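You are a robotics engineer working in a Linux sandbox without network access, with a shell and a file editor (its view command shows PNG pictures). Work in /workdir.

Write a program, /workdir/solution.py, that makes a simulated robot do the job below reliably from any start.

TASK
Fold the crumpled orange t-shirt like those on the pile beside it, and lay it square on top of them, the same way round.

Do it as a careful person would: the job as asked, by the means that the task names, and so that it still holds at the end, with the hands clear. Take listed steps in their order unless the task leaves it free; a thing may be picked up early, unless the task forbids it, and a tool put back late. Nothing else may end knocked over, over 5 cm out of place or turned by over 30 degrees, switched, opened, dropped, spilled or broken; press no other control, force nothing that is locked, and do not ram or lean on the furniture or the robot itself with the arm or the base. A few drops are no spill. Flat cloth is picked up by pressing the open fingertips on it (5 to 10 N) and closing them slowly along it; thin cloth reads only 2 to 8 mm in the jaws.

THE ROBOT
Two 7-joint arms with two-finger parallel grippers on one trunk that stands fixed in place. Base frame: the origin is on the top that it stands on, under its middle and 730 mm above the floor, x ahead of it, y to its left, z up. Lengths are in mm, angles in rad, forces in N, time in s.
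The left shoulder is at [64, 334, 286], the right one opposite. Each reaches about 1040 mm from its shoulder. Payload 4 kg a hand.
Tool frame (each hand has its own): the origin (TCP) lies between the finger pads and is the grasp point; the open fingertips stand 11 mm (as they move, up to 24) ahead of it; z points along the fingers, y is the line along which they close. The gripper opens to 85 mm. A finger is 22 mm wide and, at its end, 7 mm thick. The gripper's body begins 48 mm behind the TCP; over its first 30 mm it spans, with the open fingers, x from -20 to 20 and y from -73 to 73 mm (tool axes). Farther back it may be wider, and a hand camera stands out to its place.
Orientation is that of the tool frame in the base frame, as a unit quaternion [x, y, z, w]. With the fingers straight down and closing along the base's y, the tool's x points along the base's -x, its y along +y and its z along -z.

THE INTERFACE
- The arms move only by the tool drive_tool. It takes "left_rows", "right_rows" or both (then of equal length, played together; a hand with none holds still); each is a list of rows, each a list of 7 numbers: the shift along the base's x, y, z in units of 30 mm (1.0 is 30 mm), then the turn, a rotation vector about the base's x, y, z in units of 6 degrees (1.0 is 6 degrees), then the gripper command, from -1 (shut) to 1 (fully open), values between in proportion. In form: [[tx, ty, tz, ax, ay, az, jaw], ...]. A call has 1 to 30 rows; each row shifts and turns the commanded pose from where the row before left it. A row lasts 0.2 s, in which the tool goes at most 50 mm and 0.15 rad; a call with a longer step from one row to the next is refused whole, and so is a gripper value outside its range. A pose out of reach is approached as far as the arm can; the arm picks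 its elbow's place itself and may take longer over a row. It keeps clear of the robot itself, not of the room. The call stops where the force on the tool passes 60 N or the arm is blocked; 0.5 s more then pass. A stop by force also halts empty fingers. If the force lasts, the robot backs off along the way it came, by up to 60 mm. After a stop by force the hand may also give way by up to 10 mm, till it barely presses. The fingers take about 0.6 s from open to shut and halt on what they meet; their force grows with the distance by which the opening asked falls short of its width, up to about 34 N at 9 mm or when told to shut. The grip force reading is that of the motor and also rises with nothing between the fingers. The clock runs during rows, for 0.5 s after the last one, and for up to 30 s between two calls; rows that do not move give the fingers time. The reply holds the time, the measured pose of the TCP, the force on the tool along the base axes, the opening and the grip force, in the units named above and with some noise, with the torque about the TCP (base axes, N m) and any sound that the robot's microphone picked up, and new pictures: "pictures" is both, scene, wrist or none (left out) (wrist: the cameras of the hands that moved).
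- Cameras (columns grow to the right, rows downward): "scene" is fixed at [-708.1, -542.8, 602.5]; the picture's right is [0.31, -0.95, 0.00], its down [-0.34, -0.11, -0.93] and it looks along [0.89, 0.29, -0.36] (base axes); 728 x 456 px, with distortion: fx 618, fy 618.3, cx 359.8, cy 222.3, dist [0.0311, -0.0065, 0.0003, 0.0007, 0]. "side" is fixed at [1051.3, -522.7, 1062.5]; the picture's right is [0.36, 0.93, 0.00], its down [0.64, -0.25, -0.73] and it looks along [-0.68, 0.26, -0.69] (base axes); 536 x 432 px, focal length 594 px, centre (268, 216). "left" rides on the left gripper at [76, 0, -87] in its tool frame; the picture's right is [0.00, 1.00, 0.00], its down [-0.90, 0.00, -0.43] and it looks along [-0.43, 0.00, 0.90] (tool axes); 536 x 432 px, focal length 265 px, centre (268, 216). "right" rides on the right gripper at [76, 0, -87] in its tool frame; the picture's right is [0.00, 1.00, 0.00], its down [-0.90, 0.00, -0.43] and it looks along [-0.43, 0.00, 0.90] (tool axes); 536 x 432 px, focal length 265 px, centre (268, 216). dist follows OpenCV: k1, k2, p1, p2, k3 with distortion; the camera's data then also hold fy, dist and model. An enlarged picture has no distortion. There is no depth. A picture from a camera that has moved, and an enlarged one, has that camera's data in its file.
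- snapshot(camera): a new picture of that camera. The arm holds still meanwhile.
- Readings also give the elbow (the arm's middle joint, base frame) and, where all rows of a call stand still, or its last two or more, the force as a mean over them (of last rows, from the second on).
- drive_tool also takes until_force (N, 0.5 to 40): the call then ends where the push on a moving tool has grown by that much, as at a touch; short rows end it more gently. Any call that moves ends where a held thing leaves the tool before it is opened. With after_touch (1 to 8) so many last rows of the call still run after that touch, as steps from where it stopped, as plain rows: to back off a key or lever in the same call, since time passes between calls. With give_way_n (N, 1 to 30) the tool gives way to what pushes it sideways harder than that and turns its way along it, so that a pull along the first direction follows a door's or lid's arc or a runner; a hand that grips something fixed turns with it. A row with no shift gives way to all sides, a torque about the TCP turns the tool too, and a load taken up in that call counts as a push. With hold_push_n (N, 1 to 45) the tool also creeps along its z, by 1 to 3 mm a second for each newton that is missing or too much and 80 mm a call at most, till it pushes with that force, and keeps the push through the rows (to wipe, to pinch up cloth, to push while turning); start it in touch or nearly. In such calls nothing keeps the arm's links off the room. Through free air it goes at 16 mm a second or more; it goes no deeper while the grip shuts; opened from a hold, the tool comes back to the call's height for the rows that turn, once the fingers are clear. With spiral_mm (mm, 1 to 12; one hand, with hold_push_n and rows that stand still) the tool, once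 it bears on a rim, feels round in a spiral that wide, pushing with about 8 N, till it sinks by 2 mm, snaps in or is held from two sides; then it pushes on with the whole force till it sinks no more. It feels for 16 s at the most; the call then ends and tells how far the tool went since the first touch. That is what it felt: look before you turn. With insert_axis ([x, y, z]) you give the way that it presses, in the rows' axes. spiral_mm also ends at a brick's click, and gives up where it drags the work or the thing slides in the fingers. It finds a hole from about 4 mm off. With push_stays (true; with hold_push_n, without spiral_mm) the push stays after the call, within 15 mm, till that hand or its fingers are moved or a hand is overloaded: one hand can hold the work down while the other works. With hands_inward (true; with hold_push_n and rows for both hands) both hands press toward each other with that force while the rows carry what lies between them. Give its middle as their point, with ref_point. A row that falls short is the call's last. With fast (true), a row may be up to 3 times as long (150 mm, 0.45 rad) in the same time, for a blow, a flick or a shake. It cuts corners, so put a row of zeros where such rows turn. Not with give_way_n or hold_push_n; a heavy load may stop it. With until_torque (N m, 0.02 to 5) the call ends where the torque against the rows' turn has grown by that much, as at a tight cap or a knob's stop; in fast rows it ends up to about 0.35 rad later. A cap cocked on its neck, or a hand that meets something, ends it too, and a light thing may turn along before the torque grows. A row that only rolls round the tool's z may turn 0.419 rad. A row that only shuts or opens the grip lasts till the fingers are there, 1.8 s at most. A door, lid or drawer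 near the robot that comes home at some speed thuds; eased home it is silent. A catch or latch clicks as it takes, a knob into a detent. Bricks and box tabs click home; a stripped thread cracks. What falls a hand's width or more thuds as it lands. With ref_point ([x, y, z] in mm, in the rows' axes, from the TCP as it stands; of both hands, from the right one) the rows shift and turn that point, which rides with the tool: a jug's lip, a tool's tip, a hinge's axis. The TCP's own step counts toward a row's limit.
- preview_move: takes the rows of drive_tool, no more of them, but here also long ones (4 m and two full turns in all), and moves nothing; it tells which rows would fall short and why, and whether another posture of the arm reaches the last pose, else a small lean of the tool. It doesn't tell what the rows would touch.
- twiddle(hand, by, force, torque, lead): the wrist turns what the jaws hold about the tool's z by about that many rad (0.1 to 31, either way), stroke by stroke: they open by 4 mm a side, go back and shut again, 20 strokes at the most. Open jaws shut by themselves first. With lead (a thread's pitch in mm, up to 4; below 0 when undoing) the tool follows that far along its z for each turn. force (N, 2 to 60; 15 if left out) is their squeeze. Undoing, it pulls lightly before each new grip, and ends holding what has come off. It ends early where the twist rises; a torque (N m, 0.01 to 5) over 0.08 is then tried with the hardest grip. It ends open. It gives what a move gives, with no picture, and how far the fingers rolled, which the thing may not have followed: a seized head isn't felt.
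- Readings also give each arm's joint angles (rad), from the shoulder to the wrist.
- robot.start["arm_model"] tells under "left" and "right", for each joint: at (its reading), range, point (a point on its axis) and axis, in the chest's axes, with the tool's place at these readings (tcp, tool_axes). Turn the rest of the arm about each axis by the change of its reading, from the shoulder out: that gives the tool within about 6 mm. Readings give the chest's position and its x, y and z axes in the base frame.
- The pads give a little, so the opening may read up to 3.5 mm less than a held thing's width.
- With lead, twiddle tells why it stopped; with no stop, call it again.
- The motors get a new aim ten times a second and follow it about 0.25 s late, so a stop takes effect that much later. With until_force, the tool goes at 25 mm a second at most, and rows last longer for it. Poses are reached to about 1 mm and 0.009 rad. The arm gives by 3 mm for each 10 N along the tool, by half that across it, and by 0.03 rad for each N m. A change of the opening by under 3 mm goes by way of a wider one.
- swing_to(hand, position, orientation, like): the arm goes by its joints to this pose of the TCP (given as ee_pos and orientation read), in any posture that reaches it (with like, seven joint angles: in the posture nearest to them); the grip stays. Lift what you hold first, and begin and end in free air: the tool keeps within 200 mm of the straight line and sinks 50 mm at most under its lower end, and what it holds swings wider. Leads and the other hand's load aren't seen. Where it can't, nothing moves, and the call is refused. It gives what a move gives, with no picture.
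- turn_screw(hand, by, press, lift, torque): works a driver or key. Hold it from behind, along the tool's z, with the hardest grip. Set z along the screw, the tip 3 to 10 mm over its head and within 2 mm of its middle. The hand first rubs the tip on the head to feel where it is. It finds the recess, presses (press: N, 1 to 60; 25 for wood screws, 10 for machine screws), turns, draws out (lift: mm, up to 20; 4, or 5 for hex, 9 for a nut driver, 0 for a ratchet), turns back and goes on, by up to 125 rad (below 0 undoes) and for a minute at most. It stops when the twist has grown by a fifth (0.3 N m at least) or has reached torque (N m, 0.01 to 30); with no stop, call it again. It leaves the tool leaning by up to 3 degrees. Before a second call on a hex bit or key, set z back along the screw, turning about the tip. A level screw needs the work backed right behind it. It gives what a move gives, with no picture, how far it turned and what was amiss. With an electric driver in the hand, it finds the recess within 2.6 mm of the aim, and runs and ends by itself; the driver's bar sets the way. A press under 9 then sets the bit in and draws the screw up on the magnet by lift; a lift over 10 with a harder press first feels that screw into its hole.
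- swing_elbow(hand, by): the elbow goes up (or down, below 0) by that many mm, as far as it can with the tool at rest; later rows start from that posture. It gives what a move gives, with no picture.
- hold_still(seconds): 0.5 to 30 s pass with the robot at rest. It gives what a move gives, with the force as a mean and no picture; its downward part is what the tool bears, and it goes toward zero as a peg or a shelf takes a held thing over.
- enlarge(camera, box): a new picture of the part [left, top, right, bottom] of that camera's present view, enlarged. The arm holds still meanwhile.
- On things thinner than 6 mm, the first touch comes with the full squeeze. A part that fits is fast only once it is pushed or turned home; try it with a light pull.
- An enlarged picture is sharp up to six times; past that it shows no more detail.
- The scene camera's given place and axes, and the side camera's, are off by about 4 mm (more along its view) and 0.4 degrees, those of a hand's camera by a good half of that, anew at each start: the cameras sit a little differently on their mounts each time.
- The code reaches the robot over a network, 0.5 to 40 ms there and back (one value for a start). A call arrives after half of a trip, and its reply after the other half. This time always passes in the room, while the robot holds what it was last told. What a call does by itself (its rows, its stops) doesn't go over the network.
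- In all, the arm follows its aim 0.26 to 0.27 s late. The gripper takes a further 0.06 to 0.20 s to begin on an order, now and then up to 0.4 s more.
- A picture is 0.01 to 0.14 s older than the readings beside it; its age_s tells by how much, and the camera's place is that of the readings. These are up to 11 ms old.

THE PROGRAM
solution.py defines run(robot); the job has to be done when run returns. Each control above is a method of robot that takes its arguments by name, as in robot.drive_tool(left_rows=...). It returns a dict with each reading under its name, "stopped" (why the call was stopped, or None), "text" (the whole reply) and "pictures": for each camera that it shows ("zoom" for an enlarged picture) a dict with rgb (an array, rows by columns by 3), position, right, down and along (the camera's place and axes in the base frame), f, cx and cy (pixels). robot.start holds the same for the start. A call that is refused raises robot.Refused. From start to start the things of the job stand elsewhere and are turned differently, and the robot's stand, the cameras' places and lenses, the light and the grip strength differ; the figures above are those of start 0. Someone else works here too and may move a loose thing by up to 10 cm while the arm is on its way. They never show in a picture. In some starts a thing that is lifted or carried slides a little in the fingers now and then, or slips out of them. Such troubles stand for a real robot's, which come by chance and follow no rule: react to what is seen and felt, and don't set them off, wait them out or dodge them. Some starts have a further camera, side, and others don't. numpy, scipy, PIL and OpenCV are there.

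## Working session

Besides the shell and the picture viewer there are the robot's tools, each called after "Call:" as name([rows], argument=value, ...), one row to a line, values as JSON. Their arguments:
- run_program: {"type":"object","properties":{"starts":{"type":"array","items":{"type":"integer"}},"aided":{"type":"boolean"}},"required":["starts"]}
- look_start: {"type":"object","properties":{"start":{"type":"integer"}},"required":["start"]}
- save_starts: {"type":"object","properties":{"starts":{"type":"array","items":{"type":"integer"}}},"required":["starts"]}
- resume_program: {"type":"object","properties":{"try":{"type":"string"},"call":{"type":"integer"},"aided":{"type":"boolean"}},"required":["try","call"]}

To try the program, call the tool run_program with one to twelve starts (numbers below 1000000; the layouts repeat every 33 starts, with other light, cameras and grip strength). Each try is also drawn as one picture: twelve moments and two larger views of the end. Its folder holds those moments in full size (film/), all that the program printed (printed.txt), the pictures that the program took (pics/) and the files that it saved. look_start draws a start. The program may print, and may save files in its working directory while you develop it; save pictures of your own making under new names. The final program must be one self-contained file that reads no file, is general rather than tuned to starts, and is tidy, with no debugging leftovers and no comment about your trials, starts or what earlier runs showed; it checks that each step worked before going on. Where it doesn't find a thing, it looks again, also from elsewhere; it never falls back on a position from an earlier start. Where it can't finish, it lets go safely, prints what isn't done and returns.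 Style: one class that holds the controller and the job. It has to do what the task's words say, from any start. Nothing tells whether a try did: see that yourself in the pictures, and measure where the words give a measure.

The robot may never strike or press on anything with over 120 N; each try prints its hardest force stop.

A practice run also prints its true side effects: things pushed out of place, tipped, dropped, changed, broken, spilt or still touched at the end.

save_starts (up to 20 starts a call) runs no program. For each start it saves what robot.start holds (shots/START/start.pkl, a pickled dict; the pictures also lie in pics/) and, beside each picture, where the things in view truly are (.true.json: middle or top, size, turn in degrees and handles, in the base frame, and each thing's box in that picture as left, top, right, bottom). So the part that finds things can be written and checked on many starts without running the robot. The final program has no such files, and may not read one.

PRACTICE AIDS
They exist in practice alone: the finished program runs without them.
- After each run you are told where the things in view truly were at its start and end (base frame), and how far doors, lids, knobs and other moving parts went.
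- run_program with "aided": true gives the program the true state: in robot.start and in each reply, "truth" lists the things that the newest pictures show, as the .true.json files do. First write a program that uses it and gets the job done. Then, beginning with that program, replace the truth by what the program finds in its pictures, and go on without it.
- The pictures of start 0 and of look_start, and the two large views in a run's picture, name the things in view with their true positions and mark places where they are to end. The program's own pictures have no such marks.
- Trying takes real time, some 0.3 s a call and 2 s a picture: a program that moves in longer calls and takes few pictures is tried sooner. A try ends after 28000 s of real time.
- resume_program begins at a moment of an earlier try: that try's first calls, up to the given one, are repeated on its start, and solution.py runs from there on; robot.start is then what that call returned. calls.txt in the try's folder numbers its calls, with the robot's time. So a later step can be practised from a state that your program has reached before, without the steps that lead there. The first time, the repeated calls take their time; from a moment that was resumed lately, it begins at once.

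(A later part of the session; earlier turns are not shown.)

```bash
cd /workdir; cat src/a_geom.py src/b_sight.py
```

```text
"""Spread a crumpled t-shirt, fold it like those on the pile and lay it on top of them."""
import contextlib
import itertools

import cv2
import numpy as np
from scipy import ndimage, optimize
from scipy.spatial.transform import Rotation

# A hand's pose is [x, y, z, yaw, lean x, lean y]: with no lean the fingers point down, the tool's x
# (the camera's side) points along yaw, and the lean tips the fingers that many rad toward x and y.
HANDS = ("left", "right")
ORDERS, SIDES = (HANDS, HANDS[::-1]), (1, -1)
OTHER = {"left": "right", "right": "left"}
SHOULDER = {"left": np.array([60.0, 330.0, 286.0]), "right": np.array([60.0, -330.0, 286.0])}
UPPER_ARM, FOREARM, HAND_LENGTH = 421.0, 314.0, 310.0
PINCH_HEIGHT, RELEASE_HEIGHT, TEST_LIFT, CAMERA_PITCH = 21.0, 33.0, 55.0, 0.445
UP, TWIST = np.eye(6)[2:4]
# The fixed parts of the robot as capsules (end, end, radius): mast, head, mast plate, arm columns.
TRUNK = [((0, 0, 90), (-160, 0, 800), 24), ((-120, -70, 850), (-120, 70, 850), 75), ((-80, 0, 60), (50, 0, 60), 50),
         ((60, 330, 0), (60, 330, 290), 50), ((60, -330, 0), (60, -330, 290), 50)]
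ARM_RADII = np.array([50, 55, 45, 45, 50, 48, 48, 45, 36, 36, 28, 22], float)
NUDGE = np.array([1, 1, 1, 1 / 150, 1 / 250, 1 / 250])
# The way of two hands that carry the cloth has so many steps to its site, and so many in each leg there.
TRANSIT, LEG = 24, 10


def wrap(angle):
    return (angle + np.pi) % (2 * np.pi) - np.pi


def heading(angle):
    return np.stack([np.cos(angle), np.sin(angle)], -1)


def bearing(vector):
    return np.arctan2(vector[..., 1], vector[..., 0])


def length(vector):
    return np.sqrt((vector * vector).sum(-1))


def blend(a, b, share):
    """Points between a and b, one row for each share."""
    return np.asarray(a, float) + np.multiply.outer(share, np.asarray(b, float) - a)


def placed(points, frame):
    """Points (across, along) of a frame [x, y, angle], whose 'along' points toward its angle."""
    points, frame = np.asarray(points, float), np.asarray(frame, float)[..., None, :]
    return frame[..., :2] + points[..., :1] * heading(frame[..., 2] - np.pi / 2) + points[..., 1:] * heading(frame[..., 2])


def local(points, frame):
    """The inverse of placed, for one frame."""
    return (np.asarray(points, float) - frame[:2]) @ heading(frame[2] - np.array([np.pi / 2, 0])).T


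def lack(margin, wanted):
    """A cost that grows with what the margins lack."""
    return (np.maximum(wanted - margin, 0) ** 2 + 10 * np.maximum(wanted - 30 - margin, 0) ** 2).sum(-1)


def tool_axes(pose):
    yaw, lx, ly = pose[..., 3], pose[..., 4], pose[..., 5]
    lean = np.hypot(lx, ly)
    sine, versine = np.sinc(lean / np.pi), -0.5 * np.sinc(lean / (2 * np.pi)) ** 2
    share = np.cos(yaw) * lx + np.sin(yaw) * ly
    x = np.stack([np.cos(yaw) + share * versine * lx, np.sin(yaw) + share * versine * ly, share * sine], -1)
    z = np.stack([lx * sine, ly * sine, -np.cos(lean)], -1)
    return x, np.cross(z, x), z


def rotation(pose):
    return Rotation.from_matrix(np.stack(tool_axes(pose), -1))


def azimuth(hand, point):
    """The direction of a point from the arm's column; the cut lies on the arm's outer rear side."""
    side = np.sign(SHOULDER[hand][1])
    return wrap(bearing(point[..., :2] - SHOULDER[hand][:2]) + 0.6 * side) - 0.6 * side


def elbow_angles(out, up):
    """For a wrist so far out and up from the shoulder: its distance and the two links' elevations."""
    span = np.hypot(out, up)
    d = np.clip(span, 120.0, UPPER_ARM + FOREARM - 0.1)
    rise = np.arctan2(up, out)
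    upper = rise + np.arccos((UPPER_ARM ** 2 + d * d - FOREARM ** 2) / (2 * UPPER_ARM * d))
    fore = rise - np.arccos((FOREARM ** 2 + d * d - UPPER_ARM ** 2) / (2 * FOREARM * d))
    return span, upper, fore


def lean_table():
    """The least outward lean with which the hand reaches each (radius, height), on a 20 mm grid."""
    radius, height, lean = np.meshgrid(np.arange(0, 1100, 20.0), np.arange(0, 1000, 20.0),
                                       np.linspace(-0.7, 1.7, 97), indexing="ij")
    out = radius - HAND_LENGTH * np.sin(lean)
    span, upper, fore = elbow_angles(out, height + HAND_LENGTH * np.cos(lean) - SHOULDER["left"][2])
    slack = np.minimum.reduce([690 - span, span - 280, 300 * (1.86 - np.abs(fore + np.pi / 2 - lean)), out - 90, 100 * (1.75 - upper)])
    best = np.argmax(np.minimum(slack, 0) - np.abs(lean), -1)
    return ndimage.gaussian_filter(lean[0, 0][best], 0.8, mode="nearest")


LEAN_TABLE = lean_table()


def reach_lean(hand, point):
    radius = length(point[..., :2] - SHOULDER[hand][:2])
    lean = ndimage.map_coordinates(LEAN_TABLE, [radius.ravel() / 20, point[..., 2].ravel() / 20], order=1, mode="nearest")
    return lean.reshape(radius.shape)[..., None] * heading(azimuth(hand, point))


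def posed(hand, xy, z, yaw=None):
    """The pose at a place that leans no more than it has to; without a yaw the camera faces outward."""
    xy = np.asarray(xy, float)
    point = np.concatenate([xy, np.broadcast_to(z, xy.shape[:-1])[..., None]], -1)
    yaw = azimuth(hand, point) if yaw is None else np.broadcast_to(yaw, xy.shape[:-1])
    return np.concatenate([point, np.asarray(yaw)[..., None], reach_lean(hand, point)], -1)


def facing(hand, xy, yaw, limit=np.pi / 2):
    """A yaw, or its opposite where it would twist the wrist beyond the limit."""
    outward = azimuth(hand, np.asarray(xy, float))
    twist = wrap(yaw - outward)
    return outward + twist - np.pi * np.sign(twist) * (np.abs(twist) > limit)


def grip_yaw(hand, xy, yaw, later, turn):
    """A yaw or its opposite, whichever suits the wrist both here and, after a turn, at a later place."""
    middle = (azimuth(hand, xy) + azimuth(hand, later) - turn) / 2
    return middle + wrap(2 * (yaw - middle)) / 2


def pinch_pose(hand, xy, yaw, top=0.0):
    """The pose with both fingertips pressed on a level surface, so the hand may lean only along its yaw."""
    pose = posed(hand, xy, top + PINCH_HEIGHT, yaw)
    ahead = heading(pose[..., 3])
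    share = (pose[..., 4:] * ahead).sum(-1)
    lean = np.clip(length(pose[..., 4:]) ** 2 * share / (share ** 2 + 1e-3), -0.5, 0.5)[..., None]
    rise = PINCH_HEIGHT * (np.cos(lean) - 1) + 9 * np.abs(np.sin(lean))
    return np.concatenate([pose[..., :2] - 10 * lean * ahead, pose[..., 2:3] + rise, pose[..., 3:4], lean * ahead], -1)


def arm_shape(hand, pose):
    """The centres of the spheres that cover the arm, elbow up, and the slack in its joints (about mm)."""
    x, y, z = tool_axes(pose)
    tcp, shoulder = pose[..., :3], SHOULDER[hand]
    wrist = tcp - HAND_LENGTH * z
    out, turn = length(wrist[..., :2] - shoulder[:2]), azimuth(hand, wrist)
    span, upper, _ = elbow_angles(out, wrist[..., 2] - shoulder[2])
    elbow = shoulder + UPPER_ARM * np.concatenate([np.cos(upper)[..., None] * heading(turn), np.sin(upper)[..., None]], -1)
    fore = wrist - elbow
    bend = np.arccos(np.clip((fore * z).sum(-1) / length(fore), -1, 1))
    slack = [728 - span, np.minimum(1.5 * (span - 248), 130 * (2.08 - upper)), 300 * (2.02 - bend), out - 45,
             300 * (3.15 - np.abs(turn)), 150 * (2.95 - np.abs(pose[..., 3] - turn))]
    centres = [(shoulder + 2 * elbow) / 3, elbow, elbow + fore / 3, wrist - fore / 3, wrist, tcp - 225 * z, tcp - 145 * z,
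               tcp - 160 * z + 55 * x, tcp - 75 * z + 30 * y, tcp - 75 * z - 30 * y, tcp - 87 * z + 76 * x, tcp - 10 * z]
    return np.stack(centres, -2), np.stack(slack, -1)


def trunk_distance(points):
    nearest = np.inf
    for a, b, radius in TRUNK:
        offset, axis = points - a, np.subtract(b, a, dtype=float)
        along = np.clip(offset @ axis / (axis @ axis), 0, 1)
        nearest = np.minimum(nearest, length(offset - along[..., None] * axis) - radius)
    return nearest


def joined(parts):
    shape = np.broadcast_shapes(*(part.shape[:-1] for part in parts))
    return np.concatenate([np.broadcast_to(part, shape + part.shape[-1:]) for part in parts], -1)


def margins(poses):
    """How far (mm) one arm or both are from each joint limit, from the trunk and from each other."""
    found, spheres = [], []
    for hand, pose in poses.items():
        centres, slack = arm_shape(hand, pose)
        found += [slack, trunk_distance(centres) - ARM_RADII]
        spheres.append(centres)
    if len(spheres) == 2:
        found.append((length(spheres[0][..., None, :] - spheres[1][..., None, :, :]) - ARM_RADII).min(-1) - ARM_RADII)
    return joined(found)


def clearance(poses):
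    return margins(poses).min(-1)


def led(hand, points, start, end, share):
    """A path through the points whose yaw and lean pass from those of start to those of end."""
    lean = reach_lean(hand, points)
    lean += blend(start[4:] - reach_lean(hand, start[:3]), end[4:] - reach_lean(hand, end[:3]), share)
    return np.column_stack([points, blend(start[3], end[3], share), lean])


def swung(hand, start, end):
    """A first guess at a way: round the arm's column, and drawn in where it has to pass the mast."""
    base, ends, share = SHOULDER[hand][:2], np.array([start, end]), np.linspace(0, 1, 31)
    first, last = azimuth(hand, ends)
    turn, radius, z = blend(first, last, share), blend(*length(ends[:, :2] - base), share), blend(start[2], end[2], share)
    mast = -2.0 * np.sign(base[1])
    if (first - mast) * (last - mast) < 0:
        middle = np.clip((mast - first) / (last - first), 0.35, 0.65)
        turn = np.interp(share, [0, middle, 1], [first, mast, last])
        pull = np.interp(share, [0, middle - 0.12, middle + 0.12, 1], [0, 1, 1, 0])
        radius += pull * (185 - radius)
        z += pull * (np.clip(z, 330, 590) - z)
    way = led(hand, np.column_stack([base + radius[:, None] * heading(turn), z]), start, end, share)
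    way[:, 3] = turn + blend(start[3] - first, end[3] - last, share)
    return way


def eased(ways, modes, harm, orders):
    """Bend the hands' ways by smooth waves of these orders, in each of the modes, so that they come to least harm."""
    lines = np.array(list(ways.values()))
    waves = np.sin(np.pi * np.outer(orders, np.linspace(0, 1, lines.shape[1]))) / np.maximum(orders, 1)[:, None]
    stiffness, nudges = np.tile(1 + 0.1 * orders ** 2, len(modes)), np.concatenate([0 * modes[:1], modes])

    def bent(bends):
        return lines + ((bends.reshape(len(modes), -1) @ waves)[:, None, :, None] * modes).sum(0)

    def cost(bends):
        harms = 10 * harm(dict(zip(ways, np.moveaxis(bent(bends) + nudges, 1, 0))))
        return harms[0].sum() + stiffness @ bends ** 2, ((harms[1:] - harms[0]) @ waves.T).ravel() + 2 * stiffness * bends

    best = optimize.minimize(cost, 0 * stiffness, jac=True, method="L-BFGS-B", options={"maxfun": 45, "ftol": 2e-3})
    return dict(zip(ways, bent(best.x)))


def cleared(starts, ways, slack, floor=0.0):
    """The ways, bent so as to gain slack and, between their ends, to keep above floor; and their least margin."""
    def harm(tried):
        total = lack(slack({**starts, **tried}), 30)
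        for hand, way in ways.items():
            climb = np.linspace(0, 2500, len(way))
            lowest = np.minimum(floor, np.minimum(way[0, 2] + climb, way[-1, 2] + climb[::-1]))
            total += 2 * np.maximum(lowest - tried[hand][..., 2], 0) ** 2
        return total

    ways = eased(ways, np.eye(6 * len(ways)).reshape(-1, len(ways), 1, 6) * NUDGE, harm, np.arange(1, 8))
    return ways, clearance({**starts, **ways}).min()


def handier(point):
    return min(HANDS, key=lambda hand: abs(length(point - SHOULDER[hand][:2]) - 480))


def vantage(hand, target, z=385.0, ahead=130.0):
    """A pose from which the hand's camera looks down on a place, so far ahead of the picture's middle."""
    turn, far, height = azimuth(hand, target), length(target - SHOULDER[hand][:2]), z + 110
    radius = np.clip(far - ahead - 30, 195 + 0.41 * far, 680)
    return outlook(hand, turn, radius, CAMERA_PITCH + np.arctan2(far - radius - 45, height) - np.arctan2(ahead, height), z)


def outlook(hand, turn, radius, lean, z):
    """A pose so far from the arm's column, from which its camera looks out along turn."""
    return np.array([*SHOULDER[hand][:2] + radius * heading(turn), z, turn, *lean * heading(turn)])


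def bar_keys(frame, holds, steps, sag):
    """Keys [x, y, z, angle, span, tilt] for a bar between two holds, from steps (to its right, up, tilt to its left)."""
    first, second = placed(holds, frame)
    angle = bearing(second - first)
    return [[*(first + second) / 2 + aside * heading(angle - np.pi / 2), z, angle, length(second - first) - sag, tilt]
            for aside, z, tilt in steps]


def bar_ways(starts, transit, keys, turns=None):
    """The ways of two hands that carry a bar through the keys of the transit and then the others.

    Each hand keeps its turn to the bar, or takes the one given on the way to the first key.
    """
    first, second = starts.values()
    keys = np.array([[*(first + second)[:3] / 2, bearing(second - first), length((second - first)[:2]), 0], *transit, *keys])
    keys[:, 3] = np.unwrap(keys[::-1, 3])[::-1]
    marks = np.interp(np.arange(TRANSIT + 1 + LEG * (len(keys) - len(transit) - 1)),
                      [0, TRANSIT, TRANSIT + 10 * LEG], [0, len(transit), len(transit) + 10])
    bar = np.column_stack([np.interp(marks, np.arange(len(keys)), part) for part in keys.T])
    share, ways = np.minimum(marks, 1), {}
    for (hand, start), side in zip(starts.items(), (-0.5, 0.5)):
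        points = bar[:, :3] + side * np.column_stack([bar[:, 4:5] * heading(bar[:, 3]), (1 - share) * (second - first)[2]])
        ways[hand] = led(hand, points, start, posed(hand, points[-1, :2], points[-1, 2]), share)
        ways[hand][:, 4:] += bar[:, 5:] * heading(bar[:, 3] + np.pi / 2)
        turn = start[3] - bar[0, 3]
        ways[hand][:, 3] = bar[:, 3] + blend(turn, turns[hand] if turns else turn, share)
    return ways


# Places on the flat shirt are (across, along), along toward the collar, from the middle of the folded packet.
PACKET = np.array([107.0, 122.0])
OUTLINE = PACKET * [(1, -1), (1, 1), (-1, 1), (-1, -1), (1, -1)]
WORDS, FOLD = np.array([0.0, -79.0]), -134.0
SHOULDERS = np.array([(225, 20), (150, 69), (56, 114), (28, 102), (0, 98), (-28, 102), (-56, 114), (-150, 69), (-225, 20)], float)
SLEEVE = np.array([(171, -140), (172, -92), (216, -103), (270, -9), (150, 69)], float)
HALVED = np.vstack([[(170, -130), (215, -40)], SHOULDERS[1:-1], [(-215, -40), (-170, -130)]])
# The pairs of holds: a corner of the hem and the far sleeve's tip; both shoulders; both ends of a side's fold.
DIAGONAL_HOLDS = np.array([(140.0, -345.0), (-256.0, -16.0)])
SHOULDER_HOLDS = np.array([(140.0, 57.0), (-140.0, 57.0)])
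SIDE_HOLDS = np.array([(106.0, -108.0), (106.0, 75.0)])
# The steps of a pair of hands that lays the cloth down: so far to the right of where its holds are to end,
# so high, and with the fingers tilted so far to the left. Going to and fro folds the hanging end under.
DIAGONAL_STEPS = np.array([(372, 400, 0), (65, 98, 0)], float)
HALVING_STEPS = np.array([(140, 452, 0), (-40, 385, 0), (-202, 191, 0), (-10, 85, 0), (-10, 33, 0)], float)
SIDE_STEPS = np.array([(-50, 410, 0), (-243, 199, 0), (-130, 122, 0.6), (-65, 50, 0.6), (-5, 36, 0.6)])
TRAIL_START, TRAIL_END, TRAIL_TWIST = (0.0, 0.0, 615.0), (0.0, 370.0, 310.0), 2.35
CELL, TURNS = 2.5, np.arange(-np.pi, np.pi, 0.13)


def side_holds(side, holds=SIDE_HOLDS):
    return holds[::side] * (side, 1)


def moments(hands, holds, steps, turn=0.0):
    """For each step, each hand's place in the shirt's frame (across, along, z), its turn and its tilt."""
    angle = bearing(holds[1] - holds[0])
    left = heading(angle + np.pi / 2)
    return [{hand: (*hold - aside * left, z, angle - np.pi / 2 + turn + flip, tilt * left)
             for hand, hold, flip in zip(hands, holds, (np.pi, 0))} for aside, z, tilt in steps]


def grid(centre, reach, cell=CELL):
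    steps = np.arange(-reach, reach + cell / 2, cell)
    return np.stack(np.meshgrid(centre[0] + steps, centre[1] + steps, indexing="ij"), -1)


def sample(field, cells, points):
    """The values of a field over a grid at any points; zero outside the grid."""
    index = (points - cells[0, 0]) / (cells[1, 0, 0] - cells[0, 0, 0])
    return ndimage.map_coordinates(np.asarray(field, np.float32), np.moveaxis(index, -1, 0), order=1)


def project(picture, points):
    """The pixels at which a picture shows these points; far off for points behind the camera."""
    seen = (points - np.asarray(picture["position"])) @ np.array([picture["right"], picture["down"], picture["along"]]).T
    pixels = seen[..., :2] / np.maximum(seen[..., 2:], 1e-3) * picture["f"] + [picture["cx"], picture["cy"]]
    return np.clip(pixels, -1e4, 1e4).astype(np.float32)


def overhead(picture, image, cells, z):
    """An image of a picture's size, drawn on a level grid at height z."""
    return cv2.remap(image, project(picture, np.dstack([cells, np.full(cells.shape[:2], z)])), None, cv2.INTER_LINEAR)


def tints(picture):
    """For each pixel: log red over green, log green over blue, and log green."""
    logs = np.log(cv2.GaussianBlur(np.asarray(picture["rgb"], np.float32), (0, 0), 0.7) + 2)
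    return np.dstack([logs[..., 0] - logs[..., 1], logs[..., 1] - logs[..., 2], logs[..., 1]])


def materials(picture):
    """For each pixel, whether it shows orange cloth, bare wood, or something pale like the print."""
    red, yellow, light = np.moveaxis(tints(picture), -1, 0)
    orange = (red > 0.42) & (yellow > 0.3) & (light > 3.0)
    wood = (red <= 0.42) & (red + yellow > 0.26) & (light > 3.9)
    return np.dstack([orange, wood, (red < 0.36) & (light > 4.5)]).astype(np.float32)


def hidden(picture, centres, radii):
    """The pixels that these spheres cover."""
    mask = np.zeros(picture["rgb"].shape[:2], np.uint8)
    for centre, radius in zip(centres, radii):
        sight = centre - picture["position"]
        if sight @ picture["along"] > radius:
            rim = np.linalg.svd(sight[None])[2][1:]
            ring = centre + radius * heading(np.linspace(0, 2 * np.pi, 14)) @ rim
            cv2.fillConvexPoly(mask, project(picture, ring).astype(np.int32), 1)
    return mask > 0


def biggest(mask):
    labels, count = ndimage.label(mask)
    return labels == 1 + np.argmax(np.bincount(labels.ravel(), minlength=2)[1:]) if count else mask


def rim_points(line, spacing=8.0):
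    """Points along a line that runs anticlockwise round a shape, and the outward normal at each."""
    points, normals = [], []
    for a, b in zip(line, line[1:]):
        count = max(1, round(length(b - a) / spacing))
        points.append(blend(a, b, (np.arange(count) + 0.5) / count))
        normals.append(np.tile(heading(bearing(b - a) - np.pi / 2), (count, 1)))
    return np.vstack(points), np.vstack(normals)


def fit_outline(cells, field, line, angles):
    """The frame in which a line best follows the rim of a field (1 in, -1 out), and how well."""
    points, normals = rim_points(line)
    middle, cell = points.mean(0), cells[1, 0, 0] - cells[0, 0, 0]
    field = np.asarray(field, np.float32)

    def probes(gap):
        return np.vstack([points - gap * normals, points + gap * normals]) - middle

    signs = np.repeat([0.5, -0.5], len(points)) / len(points)
    rough = cv2.GaussianBlur(field, (0, 0), 7 / cell)[::2, ::2]
    half, tries = int(length(probes(11)).max() / cell / 2) + 2, []
    padded = np.pad(rough, half)
    for angle in angles:
        stamp = np.zeros((2 * half + 1, 2 * half + 1), np.float32)
        np.add.at(stamp, tuple(np.round(placed(probes(11), (0, 0, angle)) / cell / 2 + half).astype(int).T), signs)
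        _, score, _, (column, row) = cv2.minMaxLoc(cv2.matchTemplate(padded, stamp, cv2.TM_CCORR))
        tries.append((score, *cells[2 * row, 2 * column], angle))
    fine, pairs = cv2.GaussianBlur(field, (0, 0), 3.5 / cell), probes(7)
    first = np.array(max(tries)[1:])
    best = optimize.minimize(lambda guess: -signs @ sample(fine, cells, placed(pairs, guess)), first,
                             method="Nelder-Mead", options={"initial_simplex": first + np.eye(4, 3) * [5, 5, 0.04], "xatol": 0.01})
    known = sample(np.abs(field), cells, placed(pairs, best.x)).mean()
    return np.array([*placed([-middle], best.x)[0], wrap(best.x[2])]), -best.fun / max(known, 0.75)


def find_print(cells, printed):
    """The shirt's frame by its print, a ring round a dot above a line of words, and how well that shows."""
    radius = length(grid((0, 0), 40))
    rings = ((radius < 11) | (np.abs(radius - 27) < 5)).astype(np.float32)
    rings -= rings.mean()
    match = cv2.filter2D(printed.astype(np.float32), -1, rings) / (rings * rings).sum()
    emblem = cells[match >= 0.9 * match.max()].mean(0)
    words = cells[printed & (np.abs(length(cells - emblem) - 72) < 32)]
    if len(words) < 30:
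        return np.array([*emblem, 0]), 0.0
    along = np.linalg.svd(words - words.mean(0), full_matrices=False)[2][1]
    angle = bearing(along * np.sign(along @ (emblem - words.mean(0))))
    return np.array([*placed([-WORDS], (*words.mean(0), angle))[0], angle]), match.max()


def crossing(eyes, points):
    """Where the lines from the eyes through the points come closest."""
    rays = (points - eyes) / length(points - eyes)[:, None]
    across = np.eye(3) - rays[:, :, None] * rays[:, None]
    return np.linalg.solve(across.sum(0), (across @ eyes[..., None]).sum(0))[:, 0]


def extent(points, across):
    """The least and the greatest 'along' of the points in a narrow band."""
    along = points[np.abs(points[:, 0] - across) < 8, 1]
    return along.min(initial=0), along.max(initial=0)


def is_halved(points):
    """Whether the cloth, in the frame of its print, reaches from a straight fold below the words to the collar."""
    folds, collars = np.transpose([extent(points, across) for across in (-75, 0, 75)])
    return np.abs(folds - FOLD).max() < 32 and np.abs(collars - 112).max() < 45


def tip_hold(points, tip, inset):
    """A place just inside a tip of the cloth, and the direction in which that tip points."""
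    outward = bearing(heading(bearing(tip - points.mean(0))) + heading(bearing(tip - points[length(points - tip) < 45].mean(0))))
    return tip - inset * heading(outward), outward


def own_fingers(picture):
    """The pixels in which a hand's camera may show that hand."""
    rows, columns = np.indices(picture["rgb"].shape[:2])
    aside, low = np.abs(columns - picture["cx"]) / picture["f"], (rows - picture["cy"]) / picture["f"]
    return (low > 0.58) | ((low > 0.12) & (aside > 0.33))


def layers(picture, cells, z):
    """Which cells of a level grid at height z show cloth, wood and something pale."""
    return np.moveaxis(overhead(picture, picture["materials"], cells, z) > 0.5, -1, 0)


def cloth_map(pictures, cells, z):
    """The cells with cloth on them, those that are bare, and those with print."""
    orange, wood, pale = np.stack([layers(picture, cells, z) for picture in pictures], 1)
    cloth = ndimage.binary_opening(orange.any(0) & ~wood.any(0))
    holes = ndimage.binary_fill_holes(ndimage.binary_closing(cloth, iterations=2))
    printed = ndimage.binary_erosion(holes, iterations=3) & (pale & ~orange).any(0)
    return holes, wood.any(0) & ~holes, printed


def table_map(pictures, cells, known=False):
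    """The table: the hull of the known cells and of the even, bright wood that reaches out from under the robot."""
    under = (np.abs(cells[..., 0] - 70) < 80) & (np.abs(cells[..., 1]) < 280)
    votes = np.zeros(under.shape)
    for picture in pictures:
        wood, light = layers(picture, cells, 0)[1], overhead(picture, picture["light"], cells, 0)
        sure = wood & (under | ndimage.binary_erosion(votes > 0, iterations=8))
        if sure.sum() > 150:
            bright = light > np.median(light[sure]) - 0.45
            even = ndimage.morphological_gradient(light, 3) < 0.13
            labels = ndimage.label(ndimage.binary_opening(wood & even & bright, iterations=2))[0]
            top = labels == 1 + np.argmax(np.bincount(labels[sure], minlength=2)[1:])
            votes += ndimage.binary_dilation(top, iterations=2) - 1.5 * (wood & ~bright)
    seen = np.argwhere(biggest(ndimage.binary_opening(votes > 0, iterations=2) | under) | known)
    return cv2.fillConvexPoly(np.zeros(under.shape, np.uint8), cv2.convexHull(seen[:, ::-1].astype(np.int32)), 1) > 0


def depth_inside(mask, cell):
    return cell * (ndimage.distance_transform_edt(mask) - ndimage.distance_transform_edt(~mask))


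def covering(polygon, spacing=45.0):
    """Points round a polygon and all over it."""
    inner = grid(polygon.mean(0), 400, spacing).reshape(-1, 2)
    within = [cv2.pointPolygonTest(polygon.astype(np.float32), tuple(point), True) > spacing / 2 for point in inner]
    return np.vstack([polygon, rim_points(np.vstack([polygon, polygon[:1]]), 1.5 * spacing)[0], inner[within]])


def beyond(points, frame, half):
    """How far points lie outside a rectangle."""
    excess = np.abs(local(points, frame)) - half
    return length(np.maximum(excess, 0)) + np.minimum(excess.max(-1), 0)
```

```bash
cd /workdir; cat src/c_motion.py
```

```text
class ShirtFolder:
    """Each step raises a RuntimeError where it does not go as planned; the job then goes on from a new look."""

    def __init__(self, robot):
        self.robot, self.reply = robot, dict(robot.start)
        self.pose, self.jaw, self.rows = {}, {}, {}
        self.take_bearings()
        self.area, self.table = grid((300, 0), 900, 5.0), None
        self.pile, self.pile_top = None, 60.0
        self.shirt, self.corner, self.known, self.halved, self.lays = None, None, None, None, 0
        self.pictures, self.openings, self.halvings = [], {}, {}

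    # ---- moving ----

    def call(self, name, **arguments):
        reply = getattr(self.robot, name)(**arguments)
        self.reply.update(reply)
        return reply

    def measured(self, hand):
        point = np.array(self.reply[hand + "_ee_pos"], float)
        turn = Rotation.from_quat(self.reply[hand + "_orientation"])
        z = turn.apply([0, 0, 1])
        lean = np.arccos(np.clip(-z[2], -1, 1)) * heading(bearing(z))
        x = (Rotation.from_rotvec([-lean[1], lean[0], 0]) * turn).apply([1, 0, 0])
        outward = azimuth(hand, point - HAND_LENGTH * z)
        return np.array([*point, outward + wrap(bearing(x) - outward), *lean])

    def take_bearings(self):
        """Drop the queued rows, and go on from where the hands and the fingers really are."""
        for hand in HANDS:
            width = min(float(self.reply[hand + "_width"]), 85.0)
            self.pose[hand], self.jaw[hand], self.rows[hand] = self.measured(hand), width * (width > 12), []

    def queue(self, ways, pace=48.0, ramp=1):
        """Add rows that follow the ways at up to pace mm a row, easing in and out over ramp rows."""
        turn = 0.14 if pace < 50 else 0.25
        effort = 1e-6
        for hand, way in ways.items():
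            outward = azimuth(hand, way[:, :3] - HAND_LENGTH * tool_axes(way)[2])
            way[1:, 3] = np.clip(way[:, 3], outward - 2.9, outward + 2.9)[1:]
            turns = rotation(way)
            effort = np.maximum.reduce([effort + np.zeros(len(way) - 1), length(np.diff(way[:, :3], axis=0)) / pace,
                                        (turns[1:] * turns[:-1].inv()).magnitude() / turn, np.abs(np.diff(outward)) / 0.25])
        spent = np.concatenate([[0], np.cumsum(effort)])
        for count in itertools.count(1):
            rank = np.arange(1, count + 1)
            speeds = np.minimum(1, np.minimum(rank, rank[::-1]) / (ramp + 1))
            if speeds.sum() >= spent[-1]:
                break
        for mark in np.cumsum(speeds) * spent[-1] / speeds.sum():
            self.step({hand: np.array([np.interp(mark, spent, part) for part in way.T]) for hand, way in ways.items()})

    def step(self, poses=None):
        """Add one row that ends at these poses; the other hands stand still."""
        for hand in HANDS:
            before, after = self.pose[hand], (poses or {}).get(hand, self.pose[hand])
            turn = (rotation(after) * rotation(before).inv()).as_rotvec(degrees=True)
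            self.rows[hand].append([*map(float, (after - before)[:3] / 30), *map(float, turn / 6), self.jaw[hand] / 42.5 - 1])
            self.pose[hand] = after

    def send(self, hands=HANDS, **options):
        """Play these hands' queued rows, and make sure that they got there."""
        rows, self.rows = self.rows, {hand: [] for hand in HANDS}
        count = len(rows["left"])
        for part in np.array_split(np.arange(count), 1 + count // 21) if count else ():
            batch = {hand + "_rows": [rows[hand][index] for index in part] for hand in hands}
            steps = np.concatenate(list(batch.values()))
            fast = length(steps[:, :3]).max() > 1.65 or length(steps[:, 3:6]).max() > 1.42
            reply = self.call("drive_tool", **batch, **(options if part[-1] == count - 1 else {}), **({"fast": True} if fast else {}))
            if reply["stopped"]:
                raise RuntimeError(reply["stopped"])
        if "hold_push_n" in options:
            self.pose.update({hand: self.measured(hand) for hand in hands})
        if max(length(self.measured(hand)[:3] - self.pose[hand][:3]) for hand in HANDS) > 25:
            raise RuntimeError("an arm fell short of its aim")

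    def travel(self, goals, pace=90.0, ramp=1):
        """Queue a way round the robot's own parts; where both hands cannot go at once, they take turns."""
        ends, turns = {**self.pose, **goals}, ORDERS if len(goals) == 2 else ()
        options = [[goals], *([{first: ends[first]}, {second: ends[second]}] for first, second in turns),
                   *([{second: self.aside(second)}, {first: ends[first]}, {second: ends[second]}] for first, second in turns)]
        spare, legs, enough = -np.inf, [], min(0, clearance(self.pose) - 5, clearance(ends) - 5)
        for option in options:
            poses, tried = self.pose, []
            for leg in option:
                ways = {hand: swung(hand, poses[hand], end) for hand, end in leg.items()}
                tried.append(cleared(poses, ways, self.slack, self.pile_top + 70))
                poses = {**poses, **leg}
            spare, legs = max((spare, legs), (min(least for _, least in tried), [ways for ways, _ in tried]), key=lambda plan: plan[0])
            if spare >= enough:
                break
        if spare < min(-20, clearance(self.pose) - 10):
            raise RuntimeError("there is no free way for the arms")
        for ways in legs:
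            self.queue(ways, pace, ramp)

    def shift(self, hands, offset, pace=48.0):
        self.queue({hand: np.array([self.pose[hand], self.pose[hand] + [*offset, 0, 0, 0]]) for hand in hands}, pace, 0)

    def follow(self, hand, points, yaw, pace=48.0, ramp=1):
        """Queue a way along points, on which the hand turns to this yaw."""
        points = np.vstack([self.pose[hand][:3], points])
        points = ndimage.zoom(points, (24 / len(points), 1), order=1)
        way = led(hand, points, self.pose[hand], posed(hand, points[-1, :2], points[-1, 2], yaw), np.linspace(0, 1, len(points)))
        self.queue(cleared(self.pose, {hand: way}, self.slack)[0], pace, ramp)

    def swing(self, hand, pose):
        """Go by the joints to a pose, and arrive with the elbow up; where that is refused, stay."""
        wrist, side = pose[:3] - HAND_LENGTH * tool_axes(pose)[2], -np.sign(SHOULDER[hand][1])
        _, upper, fore = elbow_angles(length(wrist[:2] - SHOULDER[hand][:2]), wrist[2] - SHOULDER[hand][2])
        turn = azimuth(hand, wrist)
        like = [side * turn, np.pi / 2 - upper, 0, upper - fore, 0, fore + np.pi / 2 - length(pose[4:]), side * (pose[3] - turn)]
        with contextlib.suppress(self.robot.Refused):
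            self.call("swing_to", hand=hand, position=pose[:3].tolist(), orientation=rotation(pose).as_quat().tolist(),
                      like=[float(angle) for angle in like])
            self.pose[hand] = self.measured(hand)

    def straighten(self):
        """Bring elbows that have wandered back up, since the ways are planned for that posture."""
        for hand in HANDS:
            pose = self.pose[hand]
            if self.jaw[hand] and pose[2] > 250 and abs(self.reply[hand + "_joint angles"][2]) > 0.7:
                self.swing(hand, pose)
            if length(arm_shape(hand, pose)[0][1] - self.reply[hand + "_elbow"]) > 100:
                with contextlib.suppress(self.robot.Refused):
                    self.call("swing_elbow", hand=hand, by=300)

    @staticmethod
    def aside(hand):
        return outlook(hand, 0.25 * np.sign(SHOULDER[hand][1]), 450.0, 0.3, 520.0)
```

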